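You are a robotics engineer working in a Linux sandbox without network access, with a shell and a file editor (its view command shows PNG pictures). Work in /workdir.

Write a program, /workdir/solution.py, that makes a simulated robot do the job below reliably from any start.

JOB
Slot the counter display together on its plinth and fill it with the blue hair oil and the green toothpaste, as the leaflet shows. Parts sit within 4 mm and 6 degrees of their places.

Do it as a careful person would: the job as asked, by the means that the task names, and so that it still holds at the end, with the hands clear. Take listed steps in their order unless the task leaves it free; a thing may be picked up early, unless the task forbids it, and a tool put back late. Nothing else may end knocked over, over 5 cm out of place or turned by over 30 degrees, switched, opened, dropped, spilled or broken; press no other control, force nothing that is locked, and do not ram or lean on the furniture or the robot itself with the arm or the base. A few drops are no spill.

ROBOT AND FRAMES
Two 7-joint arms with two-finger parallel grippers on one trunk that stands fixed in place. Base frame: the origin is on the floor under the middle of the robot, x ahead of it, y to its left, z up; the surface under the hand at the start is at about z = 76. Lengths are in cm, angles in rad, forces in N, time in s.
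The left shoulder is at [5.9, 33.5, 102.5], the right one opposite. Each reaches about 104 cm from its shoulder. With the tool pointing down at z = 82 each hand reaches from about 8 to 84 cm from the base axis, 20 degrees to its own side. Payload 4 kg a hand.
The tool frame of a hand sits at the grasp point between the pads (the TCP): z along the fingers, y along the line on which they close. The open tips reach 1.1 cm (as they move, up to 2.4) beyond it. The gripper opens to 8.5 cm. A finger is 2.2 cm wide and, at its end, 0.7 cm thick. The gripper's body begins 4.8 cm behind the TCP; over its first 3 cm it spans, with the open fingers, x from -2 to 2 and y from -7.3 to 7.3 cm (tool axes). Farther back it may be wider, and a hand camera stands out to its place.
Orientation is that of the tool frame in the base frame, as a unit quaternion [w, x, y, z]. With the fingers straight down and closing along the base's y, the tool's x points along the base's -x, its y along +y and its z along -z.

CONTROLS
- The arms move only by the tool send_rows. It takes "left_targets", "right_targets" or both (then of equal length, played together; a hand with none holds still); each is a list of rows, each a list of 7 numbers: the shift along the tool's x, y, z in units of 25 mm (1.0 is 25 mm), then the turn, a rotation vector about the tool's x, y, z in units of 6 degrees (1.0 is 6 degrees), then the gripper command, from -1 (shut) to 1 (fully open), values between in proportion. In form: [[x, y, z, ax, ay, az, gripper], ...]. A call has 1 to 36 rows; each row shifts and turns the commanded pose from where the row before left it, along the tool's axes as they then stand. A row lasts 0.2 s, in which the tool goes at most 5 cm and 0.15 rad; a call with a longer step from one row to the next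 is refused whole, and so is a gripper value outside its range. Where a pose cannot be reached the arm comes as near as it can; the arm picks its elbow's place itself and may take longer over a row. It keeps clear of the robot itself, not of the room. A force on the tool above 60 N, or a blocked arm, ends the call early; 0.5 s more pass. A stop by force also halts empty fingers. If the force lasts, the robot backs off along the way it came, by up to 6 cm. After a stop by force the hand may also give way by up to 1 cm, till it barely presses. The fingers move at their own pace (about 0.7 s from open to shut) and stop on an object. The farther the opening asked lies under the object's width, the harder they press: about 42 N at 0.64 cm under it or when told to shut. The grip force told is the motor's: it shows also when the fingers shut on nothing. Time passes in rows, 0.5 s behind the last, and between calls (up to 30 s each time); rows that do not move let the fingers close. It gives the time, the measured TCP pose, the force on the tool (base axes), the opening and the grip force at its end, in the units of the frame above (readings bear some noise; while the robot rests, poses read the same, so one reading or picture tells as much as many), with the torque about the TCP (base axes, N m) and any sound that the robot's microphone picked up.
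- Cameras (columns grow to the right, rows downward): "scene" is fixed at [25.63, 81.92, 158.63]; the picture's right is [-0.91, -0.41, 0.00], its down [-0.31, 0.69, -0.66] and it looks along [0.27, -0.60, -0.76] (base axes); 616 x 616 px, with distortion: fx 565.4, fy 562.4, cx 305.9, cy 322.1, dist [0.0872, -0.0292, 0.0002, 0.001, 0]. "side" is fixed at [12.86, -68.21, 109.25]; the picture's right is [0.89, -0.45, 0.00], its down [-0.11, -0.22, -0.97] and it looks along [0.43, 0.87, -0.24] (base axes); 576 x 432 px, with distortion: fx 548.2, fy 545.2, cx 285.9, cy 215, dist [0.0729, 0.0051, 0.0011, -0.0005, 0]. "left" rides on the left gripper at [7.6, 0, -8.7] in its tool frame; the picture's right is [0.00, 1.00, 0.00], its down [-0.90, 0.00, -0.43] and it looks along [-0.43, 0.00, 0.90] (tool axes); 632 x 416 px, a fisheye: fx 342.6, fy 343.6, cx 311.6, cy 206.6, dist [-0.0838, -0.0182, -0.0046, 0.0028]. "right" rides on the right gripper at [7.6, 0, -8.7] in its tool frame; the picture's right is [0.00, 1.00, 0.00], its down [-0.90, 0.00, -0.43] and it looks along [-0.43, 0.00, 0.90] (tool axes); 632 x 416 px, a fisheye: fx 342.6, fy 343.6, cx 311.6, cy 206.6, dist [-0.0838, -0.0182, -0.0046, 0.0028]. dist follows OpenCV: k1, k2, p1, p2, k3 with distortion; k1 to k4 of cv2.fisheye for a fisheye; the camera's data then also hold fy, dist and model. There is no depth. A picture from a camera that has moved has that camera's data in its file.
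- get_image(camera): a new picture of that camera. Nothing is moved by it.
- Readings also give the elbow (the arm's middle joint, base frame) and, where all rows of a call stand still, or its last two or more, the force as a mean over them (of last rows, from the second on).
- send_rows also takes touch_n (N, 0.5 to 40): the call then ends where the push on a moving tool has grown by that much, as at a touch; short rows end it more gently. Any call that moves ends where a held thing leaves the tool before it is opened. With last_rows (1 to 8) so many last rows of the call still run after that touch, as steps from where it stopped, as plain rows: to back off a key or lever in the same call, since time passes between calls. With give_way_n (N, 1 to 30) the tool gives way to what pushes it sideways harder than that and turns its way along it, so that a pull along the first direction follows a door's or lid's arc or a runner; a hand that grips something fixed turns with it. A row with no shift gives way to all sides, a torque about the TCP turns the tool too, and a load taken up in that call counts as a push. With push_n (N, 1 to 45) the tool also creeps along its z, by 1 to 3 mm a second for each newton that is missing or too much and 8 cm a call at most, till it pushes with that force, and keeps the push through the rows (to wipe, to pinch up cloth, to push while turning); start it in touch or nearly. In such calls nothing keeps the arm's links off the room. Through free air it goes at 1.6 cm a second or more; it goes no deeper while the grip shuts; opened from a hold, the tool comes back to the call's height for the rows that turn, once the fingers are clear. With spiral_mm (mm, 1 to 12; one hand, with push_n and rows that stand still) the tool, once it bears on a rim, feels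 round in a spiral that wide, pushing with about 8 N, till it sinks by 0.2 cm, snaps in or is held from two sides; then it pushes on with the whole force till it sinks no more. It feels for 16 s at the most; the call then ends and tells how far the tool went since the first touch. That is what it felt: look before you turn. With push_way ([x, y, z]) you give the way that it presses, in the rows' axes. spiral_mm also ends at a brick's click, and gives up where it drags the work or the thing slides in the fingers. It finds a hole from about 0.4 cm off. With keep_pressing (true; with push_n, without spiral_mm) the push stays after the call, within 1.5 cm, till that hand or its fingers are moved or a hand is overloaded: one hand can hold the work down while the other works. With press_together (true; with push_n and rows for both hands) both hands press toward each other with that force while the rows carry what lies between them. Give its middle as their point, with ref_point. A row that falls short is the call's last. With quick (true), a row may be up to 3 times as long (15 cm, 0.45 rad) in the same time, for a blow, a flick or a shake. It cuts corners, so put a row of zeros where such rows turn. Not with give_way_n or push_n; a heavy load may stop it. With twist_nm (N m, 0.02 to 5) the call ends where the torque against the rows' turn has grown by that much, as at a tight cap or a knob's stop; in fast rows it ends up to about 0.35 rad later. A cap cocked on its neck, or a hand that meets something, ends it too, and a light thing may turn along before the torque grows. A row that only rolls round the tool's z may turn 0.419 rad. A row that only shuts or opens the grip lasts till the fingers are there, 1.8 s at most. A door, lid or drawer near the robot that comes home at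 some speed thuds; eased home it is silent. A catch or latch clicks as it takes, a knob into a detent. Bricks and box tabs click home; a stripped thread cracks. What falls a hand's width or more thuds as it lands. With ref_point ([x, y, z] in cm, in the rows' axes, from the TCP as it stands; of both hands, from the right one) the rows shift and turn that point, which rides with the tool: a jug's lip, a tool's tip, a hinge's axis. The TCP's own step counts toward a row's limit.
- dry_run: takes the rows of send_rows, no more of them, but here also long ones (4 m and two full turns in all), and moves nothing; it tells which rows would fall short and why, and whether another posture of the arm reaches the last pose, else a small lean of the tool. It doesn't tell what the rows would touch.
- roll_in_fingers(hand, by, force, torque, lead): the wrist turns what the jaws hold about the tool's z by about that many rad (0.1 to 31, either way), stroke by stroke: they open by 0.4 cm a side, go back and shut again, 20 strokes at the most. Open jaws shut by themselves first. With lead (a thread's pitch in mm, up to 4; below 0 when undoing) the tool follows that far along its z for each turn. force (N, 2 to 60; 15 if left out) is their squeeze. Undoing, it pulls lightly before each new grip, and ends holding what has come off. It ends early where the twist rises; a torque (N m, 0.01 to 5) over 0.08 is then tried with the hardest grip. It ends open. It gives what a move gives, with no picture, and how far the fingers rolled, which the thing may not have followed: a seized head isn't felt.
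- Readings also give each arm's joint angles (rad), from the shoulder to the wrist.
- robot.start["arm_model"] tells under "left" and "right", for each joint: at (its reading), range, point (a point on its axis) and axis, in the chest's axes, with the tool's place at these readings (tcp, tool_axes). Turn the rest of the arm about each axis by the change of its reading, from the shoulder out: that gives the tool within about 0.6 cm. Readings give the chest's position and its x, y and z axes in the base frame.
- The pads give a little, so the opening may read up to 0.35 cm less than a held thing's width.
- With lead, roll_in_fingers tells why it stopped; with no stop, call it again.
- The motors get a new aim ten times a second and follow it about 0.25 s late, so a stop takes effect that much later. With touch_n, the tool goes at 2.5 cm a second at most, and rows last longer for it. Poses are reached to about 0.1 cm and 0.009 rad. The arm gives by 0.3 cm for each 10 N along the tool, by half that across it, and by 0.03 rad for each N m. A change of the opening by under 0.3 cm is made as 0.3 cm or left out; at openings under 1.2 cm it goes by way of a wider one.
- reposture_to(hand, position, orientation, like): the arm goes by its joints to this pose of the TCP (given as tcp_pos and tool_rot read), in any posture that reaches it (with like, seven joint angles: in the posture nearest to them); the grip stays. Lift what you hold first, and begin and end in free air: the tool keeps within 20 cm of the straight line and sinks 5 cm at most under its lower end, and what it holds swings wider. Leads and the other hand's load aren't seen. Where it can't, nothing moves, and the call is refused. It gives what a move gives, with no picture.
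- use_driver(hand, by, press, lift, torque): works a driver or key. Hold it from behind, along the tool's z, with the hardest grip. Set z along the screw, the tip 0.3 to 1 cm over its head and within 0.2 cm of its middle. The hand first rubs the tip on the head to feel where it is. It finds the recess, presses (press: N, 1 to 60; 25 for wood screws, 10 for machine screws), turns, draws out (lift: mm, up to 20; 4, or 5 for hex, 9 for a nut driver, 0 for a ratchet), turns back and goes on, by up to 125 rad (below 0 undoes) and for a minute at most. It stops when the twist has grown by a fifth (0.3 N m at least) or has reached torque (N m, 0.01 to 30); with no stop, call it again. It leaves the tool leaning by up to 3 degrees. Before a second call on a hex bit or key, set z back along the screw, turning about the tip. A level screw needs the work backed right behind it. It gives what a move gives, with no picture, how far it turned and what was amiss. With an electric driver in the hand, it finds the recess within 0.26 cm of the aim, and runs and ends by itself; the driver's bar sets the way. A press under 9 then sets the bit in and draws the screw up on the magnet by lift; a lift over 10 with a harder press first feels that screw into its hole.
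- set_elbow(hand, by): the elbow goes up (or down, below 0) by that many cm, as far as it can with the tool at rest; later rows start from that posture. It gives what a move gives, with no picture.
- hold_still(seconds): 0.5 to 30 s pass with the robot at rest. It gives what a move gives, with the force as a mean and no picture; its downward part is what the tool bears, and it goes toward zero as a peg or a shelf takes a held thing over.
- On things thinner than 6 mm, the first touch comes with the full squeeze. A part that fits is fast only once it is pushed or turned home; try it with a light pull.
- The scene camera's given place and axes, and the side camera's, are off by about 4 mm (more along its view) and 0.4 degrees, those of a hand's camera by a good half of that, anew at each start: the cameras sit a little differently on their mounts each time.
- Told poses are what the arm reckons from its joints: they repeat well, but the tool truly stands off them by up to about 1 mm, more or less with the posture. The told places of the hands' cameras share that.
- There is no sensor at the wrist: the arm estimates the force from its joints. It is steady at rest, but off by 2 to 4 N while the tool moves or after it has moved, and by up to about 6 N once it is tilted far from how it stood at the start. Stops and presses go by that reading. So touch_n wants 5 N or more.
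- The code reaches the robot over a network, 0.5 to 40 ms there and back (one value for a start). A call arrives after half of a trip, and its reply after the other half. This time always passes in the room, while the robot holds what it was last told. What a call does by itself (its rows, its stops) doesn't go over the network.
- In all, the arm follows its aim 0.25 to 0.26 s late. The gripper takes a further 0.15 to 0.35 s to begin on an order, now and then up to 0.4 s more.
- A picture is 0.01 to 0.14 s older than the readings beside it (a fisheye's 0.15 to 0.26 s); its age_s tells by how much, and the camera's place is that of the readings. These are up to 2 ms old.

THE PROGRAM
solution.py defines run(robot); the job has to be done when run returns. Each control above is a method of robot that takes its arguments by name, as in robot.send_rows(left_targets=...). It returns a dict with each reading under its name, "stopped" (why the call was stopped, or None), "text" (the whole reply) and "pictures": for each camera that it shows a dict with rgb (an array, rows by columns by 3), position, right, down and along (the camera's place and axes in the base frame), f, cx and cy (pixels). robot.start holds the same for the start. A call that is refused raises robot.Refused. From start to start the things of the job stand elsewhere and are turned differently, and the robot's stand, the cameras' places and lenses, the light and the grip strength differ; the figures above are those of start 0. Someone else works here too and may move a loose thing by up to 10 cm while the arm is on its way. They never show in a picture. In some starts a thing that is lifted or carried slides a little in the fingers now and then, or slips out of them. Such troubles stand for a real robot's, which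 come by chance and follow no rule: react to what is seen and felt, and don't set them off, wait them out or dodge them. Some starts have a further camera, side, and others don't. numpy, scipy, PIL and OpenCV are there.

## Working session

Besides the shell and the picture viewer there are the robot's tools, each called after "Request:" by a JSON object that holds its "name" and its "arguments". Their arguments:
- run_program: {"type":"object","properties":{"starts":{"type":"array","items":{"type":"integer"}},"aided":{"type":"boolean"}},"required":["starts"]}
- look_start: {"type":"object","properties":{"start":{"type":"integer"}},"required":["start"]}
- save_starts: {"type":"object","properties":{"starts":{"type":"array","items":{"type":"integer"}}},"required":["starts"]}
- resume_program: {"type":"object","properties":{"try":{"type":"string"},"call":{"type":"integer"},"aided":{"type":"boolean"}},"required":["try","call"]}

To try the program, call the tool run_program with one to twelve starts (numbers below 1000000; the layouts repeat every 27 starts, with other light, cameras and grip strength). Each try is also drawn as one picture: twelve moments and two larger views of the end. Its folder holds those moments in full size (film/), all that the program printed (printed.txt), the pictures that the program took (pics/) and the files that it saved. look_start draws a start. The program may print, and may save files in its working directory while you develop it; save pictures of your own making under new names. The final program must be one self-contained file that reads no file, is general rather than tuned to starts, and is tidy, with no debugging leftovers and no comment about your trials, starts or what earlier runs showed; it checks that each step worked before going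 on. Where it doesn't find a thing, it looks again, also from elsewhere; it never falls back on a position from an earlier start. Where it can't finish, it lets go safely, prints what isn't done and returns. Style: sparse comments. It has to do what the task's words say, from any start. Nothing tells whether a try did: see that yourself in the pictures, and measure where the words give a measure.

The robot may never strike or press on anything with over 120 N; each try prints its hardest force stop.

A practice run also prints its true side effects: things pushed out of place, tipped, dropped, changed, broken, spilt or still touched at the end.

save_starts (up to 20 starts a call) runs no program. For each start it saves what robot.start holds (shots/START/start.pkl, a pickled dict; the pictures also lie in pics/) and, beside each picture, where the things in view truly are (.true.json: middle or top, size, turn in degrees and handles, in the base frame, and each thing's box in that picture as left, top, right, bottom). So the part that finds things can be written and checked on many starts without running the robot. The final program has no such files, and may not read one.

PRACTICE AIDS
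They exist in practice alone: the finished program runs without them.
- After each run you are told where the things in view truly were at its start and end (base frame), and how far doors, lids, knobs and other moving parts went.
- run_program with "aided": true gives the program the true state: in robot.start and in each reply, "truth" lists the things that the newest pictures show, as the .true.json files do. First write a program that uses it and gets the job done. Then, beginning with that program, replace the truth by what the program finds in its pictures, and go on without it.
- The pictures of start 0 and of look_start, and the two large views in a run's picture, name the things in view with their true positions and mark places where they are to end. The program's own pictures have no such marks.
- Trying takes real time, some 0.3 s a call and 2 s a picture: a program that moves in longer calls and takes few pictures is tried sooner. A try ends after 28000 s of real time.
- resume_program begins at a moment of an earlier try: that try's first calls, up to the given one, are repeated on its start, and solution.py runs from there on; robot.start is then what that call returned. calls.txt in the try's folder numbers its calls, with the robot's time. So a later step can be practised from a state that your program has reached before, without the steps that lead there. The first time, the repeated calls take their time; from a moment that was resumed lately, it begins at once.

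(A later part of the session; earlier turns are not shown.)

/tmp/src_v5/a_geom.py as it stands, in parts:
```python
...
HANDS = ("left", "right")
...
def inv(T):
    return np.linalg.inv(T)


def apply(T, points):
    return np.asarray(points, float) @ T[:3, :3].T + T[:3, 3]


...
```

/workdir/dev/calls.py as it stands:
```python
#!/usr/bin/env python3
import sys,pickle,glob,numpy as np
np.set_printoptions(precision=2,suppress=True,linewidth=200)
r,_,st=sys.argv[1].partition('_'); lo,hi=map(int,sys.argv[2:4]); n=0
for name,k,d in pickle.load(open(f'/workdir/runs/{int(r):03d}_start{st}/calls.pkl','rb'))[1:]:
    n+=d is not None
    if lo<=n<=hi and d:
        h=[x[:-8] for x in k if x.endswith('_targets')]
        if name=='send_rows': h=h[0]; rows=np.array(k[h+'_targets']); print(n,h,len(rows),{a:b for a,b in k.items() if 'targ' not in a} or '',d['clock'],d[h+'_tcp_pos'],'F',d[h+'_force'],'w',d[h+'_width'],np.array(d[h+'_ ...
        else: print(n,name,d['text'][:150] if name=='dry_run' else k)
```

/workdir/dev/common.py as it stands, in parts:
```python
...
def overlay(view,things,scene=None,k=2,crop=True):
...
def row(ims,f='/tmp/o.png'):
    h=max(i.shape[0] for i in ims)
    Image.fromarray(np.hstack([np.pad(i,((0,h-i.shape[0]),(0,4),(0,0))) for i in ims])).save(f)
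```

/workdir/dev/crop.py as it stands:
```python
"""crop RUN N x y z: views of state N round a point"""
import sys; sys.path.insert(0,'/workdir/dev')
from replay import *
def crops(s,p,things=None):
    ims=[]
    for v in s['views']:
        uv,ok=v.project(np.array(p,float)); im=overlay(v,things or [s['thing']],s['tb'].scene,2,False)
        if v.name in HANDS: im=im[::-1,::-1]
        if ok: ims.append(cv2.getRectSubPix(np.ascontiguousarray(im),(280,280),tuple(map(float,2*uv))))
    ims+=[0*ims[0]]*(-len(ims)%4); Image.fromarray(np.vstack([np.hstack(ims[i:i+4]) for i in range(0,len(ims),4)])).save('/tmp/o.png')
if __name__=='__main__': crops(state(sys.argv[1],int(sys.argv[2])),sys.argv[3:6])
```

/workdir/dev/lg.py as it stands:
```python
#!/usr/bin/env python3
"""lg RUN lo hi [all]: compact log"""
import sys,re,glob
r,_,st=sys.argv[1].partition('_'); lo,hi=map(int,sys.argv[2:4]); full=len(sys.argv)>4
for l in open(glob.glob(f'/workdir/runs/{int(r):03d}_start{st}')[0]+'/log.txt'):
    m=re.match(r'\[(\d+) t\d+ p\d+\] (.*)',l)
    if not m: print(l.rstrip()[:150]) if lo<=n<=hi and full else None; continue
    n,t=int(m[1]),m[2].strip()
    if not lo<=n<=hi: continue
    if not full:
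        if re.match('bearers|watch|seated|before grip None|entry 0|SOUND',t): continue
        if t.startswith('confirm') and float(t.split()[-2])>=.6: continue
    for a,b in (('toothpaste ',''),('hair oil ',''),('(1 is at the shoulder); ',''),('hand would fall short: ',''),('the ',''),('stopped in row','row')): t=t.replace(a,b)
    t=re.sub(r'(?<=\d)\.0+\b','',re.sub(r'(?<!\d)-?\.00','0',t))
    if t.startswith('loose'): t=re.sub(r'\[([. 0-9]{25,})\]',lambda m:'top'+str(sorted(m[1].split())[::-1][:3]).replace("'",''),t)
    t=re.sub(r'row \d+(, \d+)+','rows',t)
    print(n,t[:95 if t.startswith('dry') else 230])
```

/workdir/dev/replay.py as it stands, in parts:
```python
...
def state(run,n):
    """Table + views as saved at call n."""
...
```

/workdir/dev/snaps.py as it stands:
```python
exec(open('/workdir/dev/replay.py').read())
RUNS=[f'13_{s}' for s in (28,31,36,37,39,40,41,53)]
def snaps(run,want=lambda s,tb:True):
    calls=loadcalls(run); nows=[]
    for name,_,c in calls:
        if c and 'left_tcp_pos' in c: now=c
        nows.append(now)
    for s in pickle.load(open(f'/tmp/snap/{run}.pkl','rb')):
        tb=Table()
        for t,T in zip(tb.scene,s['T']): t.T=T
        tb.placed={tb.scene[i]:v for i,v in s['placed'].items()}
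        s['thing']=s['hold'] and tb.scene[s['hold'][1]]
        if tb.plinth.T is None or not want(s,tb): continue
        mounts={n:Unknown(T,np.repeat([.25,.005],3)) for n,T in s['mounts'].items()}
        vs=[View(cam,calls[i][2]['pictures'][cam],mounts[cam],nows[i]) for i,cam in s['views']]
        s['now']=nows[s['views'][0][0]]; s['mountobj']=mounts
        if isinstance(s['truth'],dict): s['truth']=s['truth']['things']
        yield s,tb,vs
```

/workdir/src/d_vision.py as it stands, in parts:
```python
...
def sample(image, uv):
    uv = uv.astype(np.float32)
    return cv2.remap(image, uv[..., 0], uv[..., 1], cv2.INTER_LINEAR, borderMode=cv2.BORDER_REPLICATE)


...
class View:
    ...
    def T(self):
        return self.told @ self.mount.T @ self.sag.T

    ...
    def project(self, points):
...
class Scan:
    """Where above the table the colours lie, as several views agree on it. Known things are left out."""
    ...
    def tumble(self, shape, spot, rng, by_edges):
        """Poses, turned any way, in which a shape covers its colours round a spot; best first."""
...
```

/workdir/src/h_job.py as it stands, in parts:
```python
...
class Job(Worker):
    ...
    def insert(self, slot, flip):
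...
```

Request:
{"name": "run_program", "arguments": {"starts": [4,10,12,13,15,18], "aided": true}}

```text
start 4: the program ran to its end; ended at 1639 s after 970 calls; force stops 0; side effects: none; picture: runs/025_start4/film.png
truly, at the start (base frame, cm): display plinth middle [47.9, 27.2, 77.1], turned -169.0 degrees; blue side panel middle [52.9, 59.8, 84.8], turned -81.0 degrees; blue side panel middle [54.2, 51.9, 84.8], turned -81.0 degrees; red shelf middle [40.3, 0.1, 77.8], turned -85.0 degrees; yellow shelf middle [47.9, 0.7, 77.8], turned -85.0 degrees; header card middle [40.5, 55.8, 80.2], turned -87.0 degrees; blue hair oil bottle middle [57.5, 9.2, 81.8], turned -79.0 degrees; green toothpaste carton middle [63.4, 10.4, 82.1], turned -79.0 degrees; blue hair oil bottle middle [58.5, 4.5, 81.8], turned -79.0 degrees; green toothpaste carton middle [64.4, 5.7, 82.1], turned -79.0 degrees; blue hair oil bottle middle [59.4, -0.2, 81.8], turned -79.0 degrees; green toothpaste carton middle [65.3, 1.0, 82.1], turned -79.0 degrees; blue hair oil bottle middle [60.4, -4.9, 81.8], turned -79.0 degrees; green toothpaste carton middle [66.3, -3.7, 82.1], turned -79.0 degrees; blue hair oil bottle middle [61.3, -9.6, 81.8], turned -79.0 degrees; green toothpaste carton middle [67.2, -8.4, 82.1], turned -79.0 degrees
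truly, at the end (base frame, cm): display plinth middle [47.9, 27.2, 77.1], turned -169.0 degrees; blue side panel middle [58.5, 29.2, 84.8], turned 11.0 degrees; blue side panel middle [37.3, 25.1, 84.8], turned 11.0 degrees; red shelf middle [48.6, 23.8, 81.4], turned 11.0 degrees; yellow shelf middle [47.6, 28.8, 83.4], turned 11.0 degrees; header card middle [44.3, 40.6, 76.2], turned -170.0 degrees; blue hair oil bottle middle [56.1, 25.3, 83.4], turned 11.0 degrees; green toothpaste carton middle [55.1, 30.2, 83.7], turned 10.0 degrees; blue hair oil bottle middle [52.4, 24.5, 83.4], turned 11.0 degrees; green toothpaste carton middle [51.2, 29.6, 83.7], turned 11.0 degrees; blue hair oil bottle middle [48.6, 23.9, 83.4], turned 11.0 degrees; green toothpaste carton middle [47.6, 28.9, 83.7], turned -170.0 degrees; blue hair oil bottle middle [44.8, 23.2, 83.4], turned 11.0 degrees; green toothpaste carton middle [43.8, 28.2, 83.7], turned -169.0 degrees; blue hair oil bottle middle [41.2, 22.4, 83.4], turned 11.0 degrees; green toothpaste carton middle [40.1, 27.5, 83.7], turned -170.0 degrees
69: the side panel slipped out of the fingers
170: the side panel slipped out of the fingers
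301: the yellow shelf slipped out of the fingers
425: the red shelf slipped out of the fingers
896: the header card slipped out of the fingers
920: no arm can bring the header card to its place
943: no arm can bring the header card to its place
968: no arm can bring the header card to its place
EXC 
    note("TROUBLE", trouble)
    ~~~~^^^^^^^^^^^^^^^^^^^^
  File "solution.py", line 1987, in note
    if _TR.count(_TR[-1])>=3 and 'slipped' not in _TR[-1]: raise RuntimeError('3 times')
                                                           ^^^^^^^^^^^^^^^^^^^^^^^^^^^^^
RuntimeError: 3 times

Stopped: 3 times. Not in place: header card.
placed 14 worst [.16 1.00]

start 10: the program ran to its end; ended at 1248 s after 467 calls; force stops 0; side effects: cd front on the floor; picture: runs/025_start10/film.png
truly, at the start (base frame, cm): display plinth middle [59.1, 14.3, 77.1], turned -70.0 degrees; blue side panel middle [60.6, 50.5, 84.8], turned -58.0 degrees; blue side panel middle [64.8, 43.7, 84.8], turned -58.0 degrees; red shelf middle [50.6, -19.1, 77.8], turned -88.0 degrees; yellow shelf middle [58.1, -18.8, 77.8], turned -88.0 degrees; header card middle [45.9, 47.1, 80.2], turned -85.0 degrees; blue hair oil bottle middle [66.7, -6.4, 81.8], turned -90.0 degrees; green toothpaste carton middle [72.7, -6.5, 82.1], turned -90.0 degrees; blue hair oil bottle middle [66.7, -11.2, 81.8], turned -90.0 degrees; green toothpaste carton middle [72.7, -11.3, 82.1], turned -90.0 degrees; blue hair oil bottle middle [66.7, -16.0, 81.8], turned -90.0 degrees; green toothpaste carton middle [72.7, -16.1, 82.1], turned -90.0 degrees; blue hair oil bottle middle [66.6, -20.8, 81.8], turned -90.0 degrees; green toothpaste carton middle [72.6, -20.9, 82.1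], turned -90.0 degrees; blue hair oil bottle middle [66.6, -25.6, 81.8], turned -90.0 degrees; green toothpaste carton middle [72.6, -25.7, 82.1], turned -90.0 degrees
truly, at the end (base frame, cm): display plinth middle [59.3, 1.4, 77.1], turned -65.0 degrees; blue side panel middle [54.7, 11.2, 84.8], turned -65.0 degrees; blue side panel middle [63.8, -8.4, 84.8], turned -66.0 degrees; red shelf middle [14.6, -42.1, 0.2], turned 48.0 degrees; yellow shelf middle [60.8, 2.0, 83.4], turned -65.0 degrees; header card middle [45.9, 47.1, 80.2], turned -85.0 degrees; blue hair oil bottle middle [67.1, -12.5, 81.8], turned -84.0 degrees; green toothpaste carton middle [73.1, -12.0, 82.1], turned -84.0 degrees; blue hair oil bottle middle [67.6, -17.3, 81.8], turned -84.0 degrees; green toothpaste carton middle [73.6, -16.7, 82.1], turned -84.0 degrees; blue hair oil bottle middle [68.1, -22.1, 81.8], turned -84.0 degrees; green toothpaste carton middle [74.1, -21.5, 82.1], turned -84.0 degrees; blue hair oil bottle middle [68.6, -26.8, 81.8], turned -84.0 degrees; green toothpaste carton middle [74.6, -26.3, 82.1], turned -84.0 degrees; blue hair oil bottle middle [69.1, -31.6, 81.8], turned -84.0 degrees; green toothpaste carton middle [75.1, -31.1, 82.1], turned -84.0 degrees
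104: lost sight of the side panel in the fingers
262: the yellow shelf slipped out of the fingers
350: lost sight of the red shelf in the fingers
363: the red shelf slipped out of the fingers
397: could not find the red shelf
431: could not find the red shelf
465: could not find the red shelf
EXC 
    note("TROUBLE", trouble)
    ~~~~^^^^^^^^^^^^^^^^^^^^
  File "solution.py", line 1987, in note
    if _TR.count(_TR[-1])>=3 and 'slipped' not in _TR[-1]: raise RuntimeError('3 times')
                                                           ^^^^^^^^^^^^^^^^^^^^^^^^^^^^^
RuntimeError: 3 times

Stopped: 3 times. Not in place: red shelf, toothpaste carton, toothpaste carton, toothpaste carton, toothpaste carton, toothpaste carton, hair oil bottle, hair oil bottle, hair oil bottle, hair oil bottle, hair oil bottle, header card.
placed 3 worst [.13 1.00]

start 12: the program did not end by itself; ended at 407 s after 247 calls; force stops 0; side effects: none; picture: runs/025_start12/film.png
truly, at the start (base frame, cm): display plinth middle [54.9, 23.9, 77.1], turned -86.0 degrees; blue side panel middle [52.9, 50.7, 84.8], turned -87.0 degrees; blue side panel middle [53.3, 42.7, 84.8], turned -87.0 degrees; red shelf middle [41.0, -6.7, 77.8], turned -90.0 degrees; yellow shelf middle [48.6, -6.6, 77.8], turned -90.0 degrees; header card middle [36.7, 54.4, 80.2], turned -87.0 degrees; blue hair oil bottle middle [56.8, 2.5, 81.8], turned -92.0 degrees; green toothpaste carton middle [62.8, 2.4, 82.1], turned -92.0 degrees; blue hair oil bottle middle [56.7, -2.3, 81.8], turned -92.0 degrees; green toothpaste carton middle [62.7, -2.4, 82.1], turned -92.0 degrees; blue hair oil bottle middle [56.6, -7.1, 81.8], turned -92.0 degrees; green toothpaste carton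 middle [62.6, -7.2, 82.1], turned -92.0 degrees; blue hair oil bottle middle [56.5, -11.9, 81.8], turned -92.0 degrees; green toothpaste carton middle [62.5, -12.0, 82.1], turned -92.0 degrees; blue hair oil bottle middle [56.3, -16.7, 81.8], turned -92.0 degrees; green toothpaste carton middle [62.3, -16.8, 82.1], turned -92.0 degrees
truly, at the end (base frame, cm): display plinth middle [54.9, 23.9, 77.1], turned -86.0 degrees; blue side panel middle [54.2, 34.7, 84.8], turned -86.0 degrees; blue side panel middle [55.7, 13.1, 84.8], turned -86.0 degrees; red shelf middle [41.1, -6.7, 77.8], turned -90.0 degrees; yellow shelf middle [48.7, -6.6, 77.8], turned -90.0 degrees; header card middle [36.7, 54.4, 80.2], turned -87.0 degrees; blue hair oil bottle middle [56.8, 2.5, 81.8], turned -92.0 degrees; green toothpaste carton middle [62.8, 2.4, 82.1], turned -92.0 degrees; blue hair oil bottle middle [56.7, -2.3, 81.8], turned -92.0 degrees; green toothpaste carton middle [62.7, -2.4, 82.1], turned -92.0 degrees; blue hair oil bottle middle [56.6, -7.1, 81.8], turned -92.0 degrees; green toothpaste carton middle [62.6, -7.2, 82.1], turned -92.0 degrees; blue hair oil bottle middle [56.5, -11.9, 81.8], turned -92.0 degrees; green toothpaste carton middle [62.5, -12.0, 82.1], turned -92.0 degrees; blue hair oil bottle middle [56.3, -16.7, 81.8], turned -92.0 degrees; green toothpaste carton middle [62.3, -16.8, 82.1], turned -92.0 degrees
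112: the side panel slipped out of the fingers
230: the yellow shelf slipped out of the fingers

start 13: the program ran to its end; ended at 1332 s after 795 calls; force stops 0; side effects: none; picture: runs/025_start13/film.png
truly, at the start (base frame, cm): display plinth middle [49.8, 25.2, 77.1], turned -11.0 degrees; blue side panel middle [57.6, 61.1, 84.8], turned -97.0 degrees; blue side panel middle [56.6, 53.2, 84.8], turned -97.0 degrees; red shelf middle [46.6, -0.1, 77.8], turned -91.0 degrees; yellow shelf middle [54.2, -0.3, 77.8], turned -91.0 degrees; header card middle [43.5, 56.4, 80.2], turned -77.0 degrees; blue hair oil bottle middle [61.6, 4.9, 81.8], turned -91.0 degrees; green toothpaste carton middle [67.6, 4.8, 82.1], turned -91.0 degrees; blue hair oil bottle middle [61.6, 0.1, 81.8], turned -91.0 degrees; green toothpaste carton middle [67.6, 0.0, 82.1], turned -91.0 degrees; blue hair oil bottle middle [61.5, -4.7, 81.8], turned -91.0 degrees; green toothpaste carton middle [67.5, -4.8, 82.1], turned -91.0 degrees; blue hair oil bottle middle [61.5, -9.5, 81.8], turned -91.0 degrees; green toothpaste carton middle [67.5, -9.6, 82.1], turned -91.0 degrees; blue hair oil bottle middle [61.4, -14.3, 81.8], turned -91.0 degrees; green toothpaste carton middle [67.4, -14.4, 82.1], turned -91.0 degrees
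truly, at the end (base frame, cm): display plinth middle [49.8, 25.2, 77.1], turned -11.0 degrees; blue side panel middle [60.4, 23.2, 84.8], turned -11.0 degrees; blue side panel middle [39.2, 27.2, 84.8], turned -11.0 degrees; red shelf middle [49.2, 21.9, 81.4], turned 169.0 degrees; yellow shelf middle [50.2, 26.9, 83.4], turned -11.0 degrees; header card middle [35.9, 56.0, 76.2], turned -78.0 degrees; blue hair oil bottle middle [56.6, 20.5, 83.4], turned -11.0 degrees; green toothpaste carton middle [57.6, 25.4, 83.7], turned -11.0 degrees; blue hair oil bottle middle [52.9, 21.2, 83.4], turned -10.0 degrees; green toothpaste carton middle [53.9, 26.2, 83.7], turned 169.0 degrees; blue hair oil bottle middle [49.1, 21.9, 83.4], turned -10.0 degrees; green toothpaste carton middle [50.1, 26.8, 83.7], turned 170.0 degrees; blue hair oil bottle middle [45.4, 22.6, 83.4], turned -11.0 degrees; green toothpaste carton middle [46.4, 27.5, 83.7], turned 169.0 degrees; blue hair oil bottle middle [41.8, 23.3, 83.4], turned -11.0 degrees; green toothpaste carton middle [42.7, 28.3, 83.7], turned -11.0 degrees
155: the yellow shelf slipped out of the fingers
231: the red shelf slipped out of the fingers
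710: the header card slipped out of the fingers
735: no arm can bring the header card to its place
764: no arm can bring the header card to its place
793: no arm can bring the header card to its place
EXC 
    note("TROUBLE", trouble)
    ~~~~^^^^^^^^^^^^^^^^^^^^
  File "solution.py", line 1987, in note
    if _TR.count(_TR[-1])>=3 and 'slipped' not in _TR[-1]: raise RuntimeError('3 times')
                                                           ^^^^^^^^^^^^^^^^^^^^^^^^^^^^^
RuntimeError: 3 times

Stopped: 3 times. Not in place: header card.
placed 14 worst [.12 1.00]

start 15: the program ran to its end; ended at 1278 s after 796 calls; force stops 0; side effects: none; picture: runs/025_start15/film.png
truly, at the start (base frame, cm): display plinth middle [58.3, 20.4, 77.1], turned -79.0 degrees; blue side panel middle [57.4, 53.9, 84.8], turned -67.0 degrees; blue side panel middle [60.6, 46.5, 84.8], turned -67.0 degrees; red shelf middle [47.4, -9.6, 77.8], turned -83.0 degrees; yellow shelf middle [54.9, -8.6, 77.8], turned -83.0 degrees; header card middle [41.8, 45.4, 80.2], turned -95.0 degrees; blue hair oil bottle middle [63.8, 1.2, 81.8], turned -88.0 degrees; green toothpaste carton middle [69.8, 1.5, 82.1], turned -88.0 degrees; blue hair oil bottle middle [64.0, -3.6, 81.8], turned -88.0 degrees; green toothpaste carton middle [70.0, -3.3, 82.1], turned -88.0 degrees; blue hair oil bottle middle [64.2, -8.3, 81.8], turned -88.0 degrees; green toothpaste carton middle [70.2, -8.1, 82.1], turned -88.0 degrees; blue hair oil bottle middle [64.4, -13.1, 81.8], turned -88.0 degrees; green toothpaste carton middle [70.4, -12.9, 82.1], turned -88.0 degrees; blue hair oil bottle middle [64.6, -17.9, 81.8], turned -88.0 degrees; green toothpaste carton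 middle [70.6, -17.7, 82.1], turned -88.0 degrees
truly, at the end (base frame, cm): display plinth middle [58.3, 20.4, 77.1], turned -79.0 degrees; blue side panel middle [56.2, 31.0, 84.8], turned -79.0 degrees; blue side panel middle [60.5, 9.8, 84.8], turned -79.0 degrees; red shelf middle [55.0, 19.7, 81.4], turned -79.0 degrees; yellow shelf middle [60.0, 20.8, 83.4], turned -79.0 degrees; header card middle [63.3, 21.4, 92.8], turned -79.0 degrees; blue hair oil bottle middle [53.6, 27.2, 83.4], turned -79.0 degrees; green toothpaste carton middle [58.5, 28.2, 83.7], turned -78.0 degrees; blue hair oil bottle middle [54.4, 23.4, 83.4], turned -79.0 degrees; green toothpaste carton middle [59.2, 24.5, 83.7], turned -79.0 degrees; blue hair oil bottle middle [55.1, 19.7, 83.4], turned -79.0 degrees; green toothpaste carton middle [59.9, 20.8, 83.7], turned -79.0 degrees; blue hair oil bottle middle [55.8, 16.0, 83.4], turned -78.0 degrees; green toothpaste carton middle [60.8, 17.1, 83.7], turned -79.0 degrees; blue hair oil bottle middle [56.6, 12.3, 83.4], turned -78.0 degrees; green toothpaste carton middle [61.4, 13.2, 83.7], turned -79.0 degrees
102: the side panel slipped out of the fingers
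138: the yellow shelf slipped out of the fingers
223: the red shelf slipped out of the fingers
719: the header card slipped out of the fingers
placed 15 worst [.19 1.00]

start 18: the program ran to its end; ended at 1543 s after 945 calls; force stops 0; side effects: none; picture: runs/025_start18/film.png
truly, at the start (base frame, cm): display plinth middle [45.4, 21.8, 77.1], turned -172.0 degrees; blue side panel middle [47.3, 49.3, 84.8], turned -77.0 degrees; blue side panel middle [49.1, 41.5, 84.8], turned -77.0 degrees; red shelf middle [36.0, -5.6, 77.8], turned -90.0 degrees; yellow shelf middle [43.6, -5.7, 77.8], turned -90.0 degrees; header card middle [34.7, 45.5, 80.2], turned -87.0 degrees; blue hair oil bottle middle [54.6, -1.6, 81.8], turned -95.0 degrees; green toothpaste carton middle [60.6, -2.1, 82.1], turned -95.0 degrees; blue hair oil bottle middle [54.2, -6.3, 81.8], turned -95.0 degrees; green toothpaste carton middle [60.2, -6.9, 82.1], turned -95.0 degrees; blue hair oil bottle middle [53.8, -11.1, 81.8], turned -95.0 degrees; green toothpaste carton middle [59.8, -11.6, 82.1], turned -95.0 degrees; blue hair oil bottle middle [53.4, -15.9, 81.8], turned -95.0 degrees; green toothpaste carton middle [59.3, -16.4, 82.1], turned -95.0 degrees; blue hair oil bottle middle [53.0, -20.7, 81.8], turned -95.0 degrees; green toothpaste carton middle [58.9, -21.2, 82.1], turned -95.0 degrees
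truly, at the end (base frame, cm): display plinth middle [45.4, 21.8, 77.1], turned -172.0 degrees; blue side panel middle [56.1, 23.2, 84.8], turned 8.0 degrees; blue side panel middle [34.7, 20.2, 84.8], turned 8.0 degrees; red shelf middle [46.0, 18.4, 81.4], turned -172.0 degrees; yellow shelf middle [45.2, 23.4, 83.4], turned 8.0 degrees; header card middle [44.7, 26.8, 92.8], turned -172.0 degrees; blue hair oil bottle middle [53.5, 19.4, 83.4], turned 8.0 degrees; green toothpaste carton middle [52.8, 24.5, 83.7], turned 8.0 degrees; blue hair oil bottle middle [49.7, 18.9, 83.4], turned 8.0 degrees; green toothpaste carton middle [49.0, 23.9, 83.7], turned 7.0 degrees; blue hair oil bottle middle [45.9, 18.4, 83.4], turned 8.0 degrees; green toothpaste carton middle [45.3, 23.4, 83.7], turned 8.0 degrees; blue hair oil bottle middle [42.2, 18.0, 83.4], turned 7.0 degrees; green toothpaste carton middle [41.4, 22.9, 83.7], turned 7.0 degrees; blue hair oil bottle middle [38.4, 17.4, 83.4], turned 8.0 degrees; green toothpaste carton middle [37.6, 22.4, 83.7], turned 8.0 degrees
63: the side panel slipped out of the fingers
158: the side panel slipped out of the fingers
194: the yellow shelf slipped out of the fingers
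281: the red shelf slipped out of the fingers
533: lost sight of the toothpaste carton in the fingers
842: the header card slipped out of the fingers
placed 15 worst [.16 1.00]
```

```bash
cd /workdir; free -m | head -2; tail -4 runs/025_start12/log.txt | cut -c1-200; tail -5 runs/025_start12/printed.txt; ls runs/025_start12; echo; python3 dev/lg.py 25_10 40 365 | grep -v " dry " | grep -vE "^[0-9]+ (spot|entry|down)" | cut -c1-165 | head -70
```

```text
               total        used        free      shared  buff/cache   available
Mem:            3984         285        3744          13         157        3699
[229 t378 p44] travel left [54.78 23.79 88.72] dropped 
[230 t379 p44] TROUBLE the yellow shelf slipped out of the fingers 
[243 t397 p48] spot [49.00 -17.00 78.00] 
[247 t406 p49] spot [49.00 -17.00 78.00] 
112: the side panel slipped out of the fingers
230: the yellow shelf slipped out of the fingers
calls.pkl
calls.txt
film
film.png
log.txt
pics
printed.txt
solution.py
state_112.pkl
state_129.pkl
state_230.pkl

45 calibrated 39 [.94 .90 .87 .86 .94]
45 plinth | T 59.1 14.3 77.1 y-70 t0 d[-.01 .07 -.04] -0.3
45 side panel | T 60.6 50.5 84.8 y-58 t0 d[.08 .28 .04] 0
45 red shelf | T 50.6 -19.1 77.8 y-88 t0 d[-.06 -.04 .07] 0
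45 header card | T 45.9 47.1 80.2 y-85 t0 d[.01 .30 0] 0.4
45 carton | T 72.7 -6.5 82.1 y-90 t0 d[.04 -.02 .03] -0.4
45 clutter leaflet .62 [78 16] 4
45 clutter spray bottle .35 [86 5.50] 20
45 clutter tape dispenser .70 [73.50 -39] 176
46 plan side panel left 1 1.14 [0 .80 5.30] [0 .41 -.91] 27.22 True
56 gripped .59 19.70 [.10 -2.20 -.40] | T 64.8 43.7 84.9 y-58 t0 d[-.10 .08 .04] -0.3
65 load <.03 .06 .02|0.1 -0.2 0.2> [.98 .96]  | T 62.8 4.2 89.3 y-70 t0 d[-.09 .09 .06] -0.4
69 load <-.02 -.02 .05|0.4 0.2 -0> [1 .96]  | T 62.7 4.2 87.1 y-70 t0 d[-.01 .11 -.02] -0.6
75 load <-.02 0 .01|0.1 0.1 -0.1> [.94 .88]  | T 62.8 4.1 84.9 y-70 t0 d[-.03 .14 0] -0.1
80 PLACED side panel 1 | T 62.7 4.2 84.8 y-70 t0 d[.06 .07 .06] -0.3
83 plan side panel left -1 1.11 [0 .80 5.30] [0 .41 -.91] 18.32 True
93 gripped .59 19.80 [0 1 -1] | T 60.6 50.6 84.9 y-58 t0 d[-.13 -.03 .06] -0.3
102 confirm plinth 2 <.25 .58 .02|0 -0 -0.4> .14 303.34
102 confirm plinth 2 <-.01 1.03 .21|0.1 -0 4.2> .34 366.29
104 kit display [.72 .30]
104 confirm plinth 2 <.58 .07 -.06|-0.2 0.1 0.7> .39 342.16
104 load <1.46 .19 2.78|-3 -5.5 0.4> [.25 .33] [.52] | T 55.2 24.8 85.7 y-65 t11 d[-.30 .05 .84] -3.6 myt6
104 TROUBLE lost sight of side panel in fingers
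109 load <1.16 .18 2.83|-2.1 -5.2 -0.2> [.35 .32] [.48] | T 55.2 24.7 85.7 y-65 t11 d[-.02 .24 .97] -3.5 myt6
133 loose [57.50 47 80.50] [.55 .51 .50] [.85 .85 .85] | T 60.6 47.9 84.8 y-63 t6 d[.01 .08 .04] -0.6
157 loose [61.50 -9.50 80] [.57 .53 .52] [.84 .84 .84] | T 64 -8.8 84.9 y-65 t4 d[.01 -.08 -.07] -0.4
160 plan side panel right 1 7 [0 5.10 13.50] [0 .14 -.99] -3.61 True
165 way out [.11 -.16 2.99] 0
171 gripped .59 19.90 [.60 .80 .90] | T 64 -8.8 84.9 y-65 t4 d[-.02 -.05 -.05] -0.7
180 load <.02 .02 .05|0 -0.5 0.2> [.87 .83]  | T 64 -8.7 92.7 y-65 t1 d[-.03 .04 -.13] -0.4
184 load <-.01 .03 .03|0 -0 0.1> [.77 .75] [.65] | T 63.9 -8.4 86.9 y-65 t1 d[-.01 .06 -.13] -0.5
191 load <.02 -.02 .01|0.1 0.3 0.1> [.75 .72] [.62] | T 63.8 -8.4 84.9 y-65 t0 d[-.02 0 -.16] -0.2
196 PLACED side panel 1 | T 63.8 -8.4 84.8 y-65 t0 d[0 .01 -.11] -0.2
199 plan side panel left -1 1.18 [0 .80 5.30] [0 .41 -.91] 16.77 True
205 way out [.17 -.29 2.98] 0
210 gripped .59 19.70 [1.90 -.70 -2.20] | T 60.6 48 84.8 y-64 t6 d[-.08 .01 .10] 0.4
219 load <-.04 .08 .09|-0.2 -0.3 0.1> [.98 .94]  | T 54.9 11.1 89.4 y-65 t0 d[-.03 .14 -.02] -0.2
223 load <.01 0 .07|0.3 -0.1 0> [.94 .91]  | T 54.8 11.1 87.2 y-66 t0 d[.05 .12 -.07] 0.2
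236 load <0 -.04 -.02|0.2 -0 -0.1> [.94 .92]  | T 54.7 11.1 84.9 y-65 t0 d[.06 .14 -.08] -0.6
241 PLACED side panel -1 | T 54.7 11.2 84.8 y-65 t0 d[-.03 .07 .12] -0.5
244 plan yellow shelf right 0 .62 [0 0 .25] [0 0 -1] 283.65 True
254 gripped 4.41 20.50 [-.60 -.20 3.80] | T 57.5 -25.1 77.8 y-91 t0 d[.12 6.23 .14] -0.9
261 FORCED DROP yellow shelf 5 13
261 travel right [59.15 1.36 90.16] dropped
262 TROUBLE yellow shelf slipped out of fingers
279 loose [52.50 -8.50 79.50] [.76 .73 .68] [.88 .88 .88] | T 56 -18 77.7 y-69 t7 d[-.04 -.07 -.09] -0.2 myt7
280 plan yellow shelf right 0 1.78 [1.90 0 .25] [0 0 -1] 80.90 True
285 way out [0 0 0] 0
290 gripped 4.41 20.30 [1.20 -1.50 1.70] | T 56.1 -18 77.6 y-69 t7 d[-.08 -.05 .12] -0.2 myt7
299 load <0 .03 -.02|-0 -0.2 -0.8> [1.02 .99]  | T 59.1 1.4 89.1 y-65 t0 d[.03 .05 .05] -0.2
303 load <.02 .02 -.01|0.1 -0.1 0> [1 .98]  | T 60.8 2.1 85.4 y-65 t1 d[-.01 .02 .04] -0.3
313 load <-.03 -.03 .03|-0.1 -0 -0.1> [.95 .92]  | T 60.8 2 83.5 y-65 t0 d[0 -.02 .03] -0.3
318 PLACED yellow shelf 0 | T 60.8 2 83.4 y-65 t0 d[-.03 -.02 .04] -0.4
321 plan red shelf right 0 .35 [0 -1.66 .25] [0 0 -1] 111.24 True
331 gripped 1.13 14.70 [.20 0 1] | T 49.8 -22.5 77.9 y-91 t0 d[.06 3.79 0] -0.2
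340 load <-.02 -.01 -.06|0.1 -0.2 -0.6> [.71 .68] [.59] | T 56.8 -4 85.7 y-65 t0 d[-1.57 3.46 .09] -0.1
344 load <0 -.02 .02|-0.1 0.1 0.2> [.61 .58] [.48] | T 57.8 -3.5 83.4 y-65 t1 d[-1.63 3.48 .10] -0.1
350 load <-.19 0 .02|-0 -8.4 -2.5> [.44 .54] [.48] | T 57.8 -3.5 80.5 y-65 t9 d[-1.55 3.42 -.49] 0.1 myt9
350 TROUBLE lost sight of red shelf in fingers
355 load <-.15 .01 .09|-0.1 -8.4 -2> [.41 .53] [.47] | T 57.8 -3.5 80.5 y-65 t9 d[-1.52 3.36 -.53] 0.1 myt9
362 FORCED DROP red shelf 10 14
362 travel right [48.22 -18.72 83.77] dropped
363 TROUBLE red shelf slipped out of fingers
```

View /workdir/runs/025_start10/film.png

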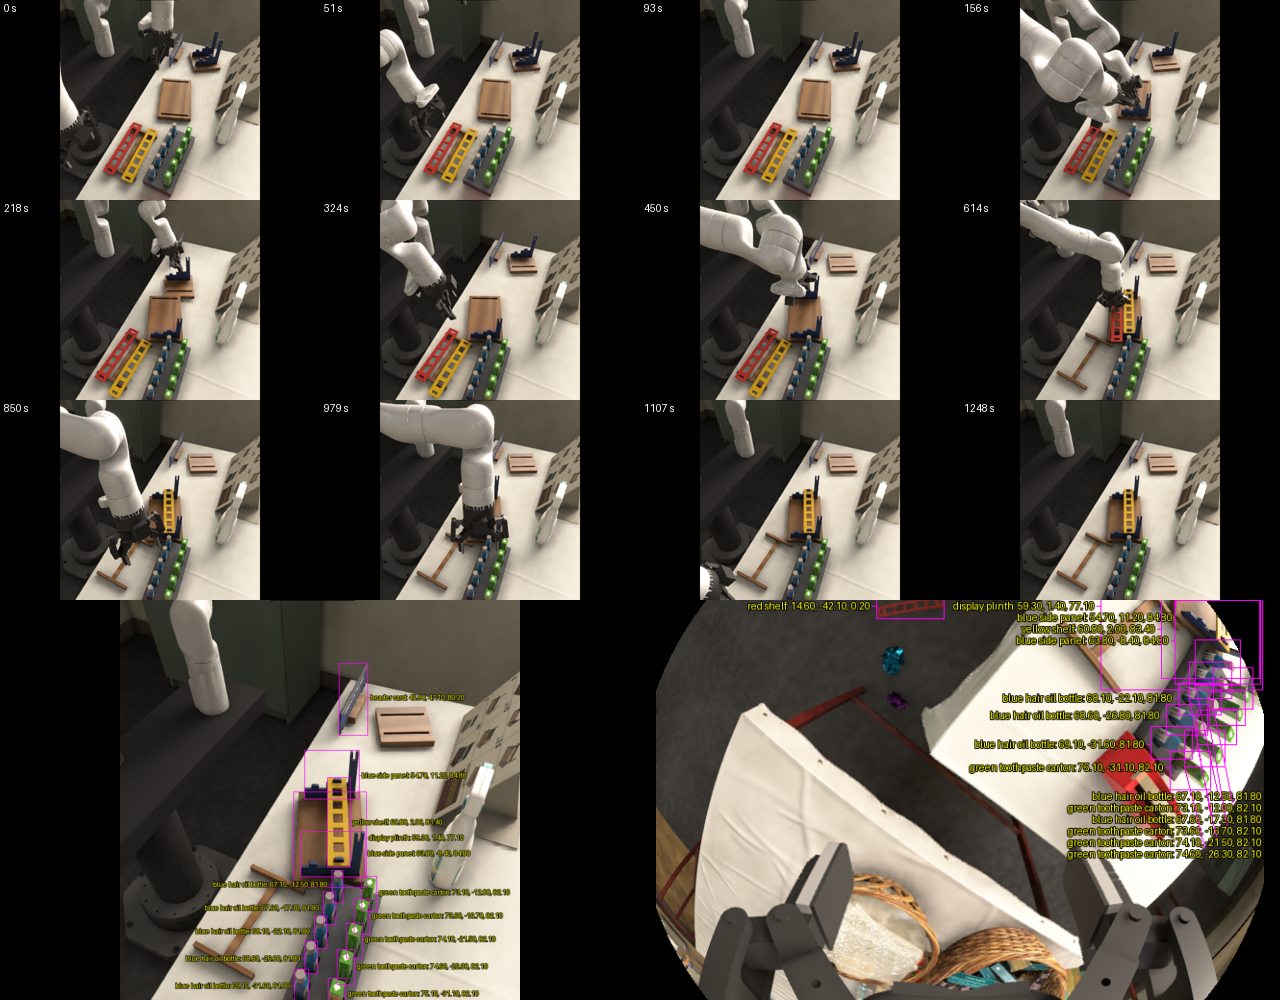

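```bash
cd /workdir && python3 dev/calls.py 25_10 93 104 | cut -c1-220; cat dev/slides.py; for n in 13 14 15 16 17 23 24 25; do python3 dev/slides.py $n; done 2>&1 | cut -c1-150 | tail -60
```

```text
93 hold_still {'seconds': 0.6}
94 left 7 {'touch_n': 20} 180.8 [60.93, 50.93, 86.73] F [2.0, -0.1, -3.0] w 0.59 [-0.18  0.59  0.11  1.77  0.14  0.39  2.73] 
95 dry_run every row is in reach
96 dry_run every row is in reach
97 left 12  183.8 [55.89, 25.25, 87.52] F [2.8, 5.5, 0.9] w 0.62 [0.54 0.5  0.31 1.95 0.28 0.4  2.26] 
98 dry_run every row is in reach
99 right 36  191.7 [55.37, 8.05, 107.15] F [0.4, -0.7, 0.2] w 8.5 [ 0.87  0.69  0.88  1.16 -1.12  1.47 -1.61] 
100 hold_still {'seconds': 0.6}
101 get_image {'camera': 'left'}
102 get_image {'camera': 'right'}
103 get_image {'camera': 'side'}
104 get_image {'camera': 'scene'}
exec(open('/workdir/dev/common.py').read())
for d in sorted(sum([glob.glob(f'/workdir/runs/{int(a):03d}_*') for a in sys.argv[1:]],[])):
    calls=pickle.load(open(d+'/calls.pkl','rb')); prev={}; n=0; out=[]
    for name,k,c in calls:
        n+=name!='start' and c is not None
        if not c or 'left_tcp_pos' not in c or not c.get('truth'): continue
        tr=c['truth']['things'] if isinstance(c['truth'],dict) else c['truth']
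        for h in HANDS:
            if c[h+'_grasp_force']>1.5 and c[h+'_width']>.2:
                T=tool_pose(c,h); ts=[t for t in tr if t['name'] in NAMES and NAMES[t['name']] is not PLINTH]
                if h in prev:
                    nm,p,i0=prev[h]; t=min((t for t in ts if t['name']==nm),key=lambda t:np.linalg.norm(apply(inv(T),t['centre'])-p)); q=apply(inv(T),t['centre'])
                    if .3<np.linalg.norm(q-p)<5: out.append(f"{n}(+{n-i0}) {SN[NAMES[nm]]} {np.round(q-p,1)} F{c[h+'_grasp_force']:.0f}{' touch' if c['stopped'] else ''}")
                    prev[h]=nm,q,i0
                else:
                    w=c[h+'_width']; sh=[CARTON] if 1.75<w<2.2 else [BOTTLE] if 1.3<w<1.75 else [PANEL,HEADER] if w<.8 else [YELLOW,RED]
                    t=min((t for t in ts if NAMES[t['name']] in sh),key=lambda t:np.linalg.norm((t['centre']-apply(T,Z))*[1,1,.2])); prev[h]=t['name'],apply(inv(T),t['centre']),n
            else: prev.pop(h,None)
    print(d[-11:],'; '.join(o for o in out if 'touch' not in o))
013_start28 
013_start31 176(+5) red [0.1 0.1 0.4] F18; 425(+5) bottle [-0.  -0.1  0.3] F16; 456(+5) bottle [0.1 0.  0.4] F16; 492(+2) bottle [ 0.  -0.   0.5] F16
013_start36 
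013_start37 61(+5) panel [0.2 0.1 0.5] F33; 306(+2) carton [0.6 0.  1.6] F7
013_start39 478(+5) bottle [-0.  -0.   0.3] F16
013_start40 
013_start41 236(+5) carton [-0.2  0.4  0. ] F5; 237(+6) carton [-0.1 -0.4  0.1] F5; 298(+5) carton [-0.3  0.2  0. ] F6
013_start53 388(+5) carton [ 0.  -0.   0.4] F5; 640(+5) bottle [0.2 0.  0.3] F19
014_start37 257(+2) carton [ 0.4 -0.1  1. ] F6
014_start39 60(+5) panel [ 0.5 -0.   0.6] F25; 203(+2) carton [ 0.  -0.1  2.1] F7; 255(+54) carton [-1.5 -0.  -1.2] F8; 256(+55) carton [-0.9 -0.  -1.
014_start40 
014_start53 397(+5) bottle [ 0.  -0.   0.4] F20
015_start31 231(+2) carton [0.3 0.  1.2] F7; 275(+2) carton [0.  0.  1.5] F7; 533(+5) bottle [-0.   0.   0.4] F16
015_start37 
015_start39 146(+5) yellow [ 0.  -0.   0.6] F26; 523(+12) bottle [0.1 0.  0.3] F26; 557(+5) bottle [0.  0.  0.4] F16
015_start41 218(+5) carton [-0.1  0.3  0.1] F6; 219(+6) carton [-0.  -0.3  0. ] F6; 259(+5) carton [-0.3  0.2  0. ] F6; 302(+5) carton [-0.3  0.1 -0. 
016_start17 62(+6) panel [0.2 0.  0.4] F37; 105(+2) carton [-0.  -0.1  4.1] F39; 210(+14) panel [ 0.3 -0.  -0.1] F37
016_start20 151(+5) yellow [ 0.1 -0.   0.6] F20
016_start21 60(+5) panel [0.4 0.  1. ] F32; 216(+2) carton [ 0.  -0.   1.6] F8; 706(+4) carton [ 0.1 -0.   0.3] F8; 1031(+5) header [0.  0.1 0.3] F29
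016_start22 225(+6) carton [-0.3 -0.3  0.3] F7; 408(+4) carton [-0.2 -0.   0.3] F4; 586(+2) red [ 0.7 -0.   3.2] F24
017_start17 103(+5) panel [-0.1  0.1  0.4] F38
017_start20 272(+2) carton [0.3 0.  1.4] F4; 363(+2) carton [0.4 0.  1.9] F5
023_start23 878(+5) bottle [-2.4 -0.1 -0.8] F34
023_start25 63(+5) panel [-0.   0.1  0.4] F34; 352(+2) carton [0.2 0.1 1.2] F6
024_start14 648(+5) bottle [ 0.  -0.1  0.3] F28; 796(+2) carton [0.6 0.4 4. ] F23
024_start17 
024_start20 
/024_start9 
025_start10 94(+2) panel [ 1.9 -0.1  3.4] F20; 113(+21) panel [-0.2  0.4 -0.2] F20; 347(+17) red [ 0.1 -0.  -0.7] F14
025_start12 145(+2) carton [-0.   0.   4.2] F21; 148(+5) carton [ 0.9  2.  -0.8] F20
025_start13 
025_start15 254(+2) panel [ 1.9 -1.5  3.3] F24
025_start18 92(+2) yellow [0.4 1.3 3.8] F26; 875(+2) yellow [-2.1 -0.   3.5] F26
/025_start4 62(+2) panel [ 0.7 -0.   1.7] F38; 99(+2) carton [ 0.1 -0.1  4.1] F39; 205(+2) carton [-0.  -0.1  4. ] F38; 219(+16) carton [-0.7  2.2 -1.
```

```bash
cd /workdir; python3 dev/lg.py 25_13 708 766 | grep -v spot | cut -c1-150; python3 dev/lg.py 25_4 894 945 | grep -v spot | cut -c1-150; cat > /tmp/t.py <<'E'
import sys,time,resource; sys.path.insert(0,'/workdir/dev')
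from crop import *
ims=[]
for run,lo in (('25_13',711),('25_4',897)):
    n=min(n for f in glob.glob(f'/workdir/runs/0{run.replace("_","_start")}/state_*') for n in [int(f.split('_')[-1][:-4])] if n>lo)
    s=state(run,n); ims.append(overlay(s['views'][-1],[s['thing']],s['tb'].scene,1,False))
row(ims)
E
python3 /tmp/t.py; cat > /tmp/t2.py <<'E'
import sys,time,resource; sys.path.insert(0,'/workdir/dev')
from replay import *
rss=lambda: resource.getrusage(0).ru_maxrss//1024
s=state('25_10',279); tb,th=s['tb'],s['thing']; th.T=None; print(rss()); sc=Scan(s['views'],tb.scene+tb.clutter)
sc.tumble(th.shape,s['spot'],tb.rng,False); print(rss(),flush=True); t=time.time(); sc.tumble(th.shape,s['spot'],tb.rng,True); print(rss(),time.time()-t)
E
python3 /tmp/t2.py
```

```text
709 FORCED DROP header card 6 27
709 travel left [50.66 30.18 102.49] dropped
710 TROUBLE header card slipped out of fingers
727 loose [39 48 76] [.86 .70 .66] [.80 .80 .80] | T 35.9 56 76.2 y-78 t90 d[-.08 .05 -.22] -0.1 myt92
735 TROUBLE no arm can bring header card to its place
752 loose [39 48 76] [.91 .78 .71] [.80 .80 .68] | T 35.9 56 76.2 y-78 t90 d[.02 -.01 -.15] -0 myt93
764 TROUBLE no arm can bring header card to its place
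895 FORCED DROP header card 17 23
895 travel left [47.01 32.31 102.56] dropped
896 TROUBLE header card slipped out of fingers
913 loose [50.50 37.50 78.50] [.63 .60 .60] [.89 .89 .89] | T 46.4 35.9 80.9 y-160 t13 d[-.04 .06 .01] 0.3 myt12
919 dragged left [-.36 1.97 0] [1.70 -.60 2.30] None
920 TROUBLE no arm can bring header card to its place
937 loose [48 37 76] [.83 .74 .74] [.81 .81 .81] | T 45.9 35.7 78.8 y-169 t44 d[-.02 .02 -.06] -0.2 myt42
942 dragged left [-11.67 1.93 0] [2.20 1.50 3] None
943 TROUBLE no arm can bring header card to its place
259
495
1945 31.526723623275757
```

View /tmp/o.png

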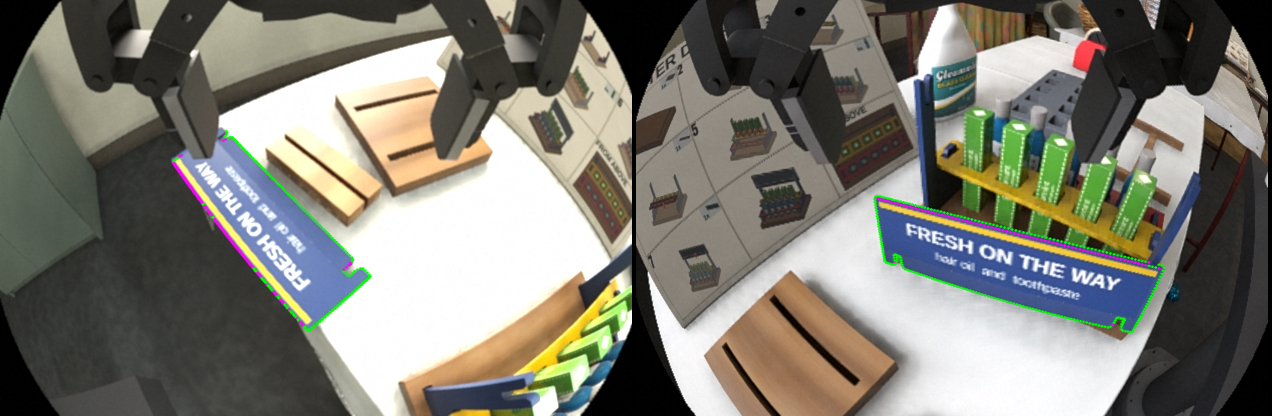

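```bash
cd /workdir && cat dev/loadtest.py dev/snap.py; ls /tmp/snap | wc -l; cat > /tmp/t.py <<'E'
import sys,time; sys.path.insert(0,'/workdir/dev')
from replay import *
for run,n in (('25_4',913),('12_24',810),('12_19',861)):
    s=state(run,n); th=s['thing']; z,x=np.mgrid[5.9:8:.02,-13:13:.02]
    for v in s['views']:
        if v.name in HANDS:
            y=.2*np.sign(apply(inv(th.T),v.T[:3,3])[1]); im=sample(v.image,v.project(apply(th.T,np.dstack([x,0*x+y,z])))[0]); c=im[...,0]-im[...,2]
            p=np.median(c[:,300:-300],1); g=np.gradient(p); q=c[np.argmax(p)]; w=x[0][q>(p.max()+p.min())/2]
            print(run,z[g.argmax(),0].round(2),z[g.argmin(),0].round(2),w.min().round(2),w.max().round(2))
E
python3 /tmp/t.py
```

```text
exec(open('/workdir/dev/snaps.py').read())
import multiprocessing as mp
class A:
    def __init__(s,now): s.now=now
    def tool(s,h): return tool_pose(s.now,h)
    def holds(s,h): return True
def one(run):
    out=[]; rng=np.random.default_rng(1)
    for s,tb,vs in snaps(run,lambda s,tb: s['why']=='inspect' and len(s['views'])>1 and SN[s['thing'].shape] in (sys.argv[1:] or SN.values())):
        th=s['thing']; hand=s['hold'][0]; G=s['hold'][2]['T']
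        j=Job.__new__(Job); j.table=tb; j.arms=A(s['now'])
        g=Grasp.__new__(Grasp); vars(g).update(s['hold'][2]); g.hinge=g.hinge*(th.shape is not BOTTLE)
        for t in (tb.yellow,tb.red):
            if t in tb.placed: t.T=shifted(t.T,-.1*Z)
        tb.confirm(tb.display,vs,NUDGED,cameras=sags(vs[1:]))
        c=min((t for t in s['truth'] if NAMES.get(t['name']) is th.shape),key=lambda t:np.linalg.norm(t['centre']-th.middle))
        e0=np.linalg.norm(th.middle-c['centre'])
        for mode in ('plain','slid'):
            G2=G
            if mode=='slid':
                if e0>.25: continue
                P=pose((0,0,tip(g.width)-1.2)); k=rng.integers(2)
                G2=G@P@nudge(np.array([0,0,rng.uniform(.3,1.2),0,0,0]) if k else np.array([0,0,0,0,rng.choice([-1,1])*rng.uniform(3,8)*DEG,0]))@inv(P)
            j.hold=Hold(hand,th,g.at(G2)); j.carry()
            log=[]; globals()['note']=lambda *a,**k: log.append(a)
            f=j.measure_load(vs)
            out.append((run,s['n'],SN[th.shape],mode,len(vs)==1,bool(f),e0,np.linalg.norm(th.middle-c['centre']),bool(log[0][3]),max(log[0][2])))
    return out
if __name__=='__main__':
    R=sum(mp.Pool(2).map(one,RUNS,1),[])
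    for mode in ('plain','slid'):
      for firm in (True,False):
        for sh in SN.values():
            r=[x for x in R if x[2:5]==(sh,mode,firm)]
            if r: print(mode,'firm' if firm else 'multi',sh,len(r),'notfound',sum(not x[5] for x in r),'wide',sum(x[8] for x in r),'err',np.percentile([x[7] for x in r if x[5]] or [0],[50,90,100]).round(2),'minback',np.percentile([x[9] for x in r],[0,10,50]).round(2),[(x[0][3:],x[1],round(x[7],1)) for x in r if x[5] and x[7]>.4][:6])
"""replays a run with the current solution.py and saves a snapshot at each inspect and each pre-grasp/after-release view"""
import sys,os
exec(open('/workdir/dev/replay.py').read())
sys.path.insert(0,'/workdir'); os.makedirs('/tmp/snap',exist_ok=True); os.chdir('/tmp/snap')
import solution as S
out=[]; vw=S.Worker.views
def views(s,*c):
    v=vw(s,*c); tb=s.table
    out.append(dict(n=s.robot.n,why=sys._getframe(1).f_code.co_name,views=[x.n for x in v],T=[None if t.T is None else t.T.copy() for t in tb.scene],placed={tb.scene.index(t):k for t,k in tb.placed.items()},
        mounts={n:m.T.copy() for n,m in s.mounts.items()},hold=s.hold and (s.hold.hand,tb.scene.index(s.hold.thing),{k:x for k,x in vars(s.hold.grasp).items() if k!='shape'}),truth=s.robot.truth))
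    return v
S.Worker.views=views
S.run(Replay(sys.argv[1])); pickle.dump(out,open(f'/tmp/snap/{sys.argv[1]}.pkl','wb')); print(sys.argv[1],len(out),out[-1]['n'])
9
25_4 6.02 7.84 -13.0 12.98
25_4 6.68 7.24 -11.96 12.06
25_4 6.64 7.18 -12.06 12.06
12_24 6.26 7.3 -13.0 12.98
12_24 6.6 7.18 -12.12 12.12
12_24 5.94 7.78 -11.6 12.98
12_19 5.96 7.46 -13.0 12.98
12_19 6.68 7.28 -12.04 12.14
12_19 6.24 7.36 -12.94 11.94
```

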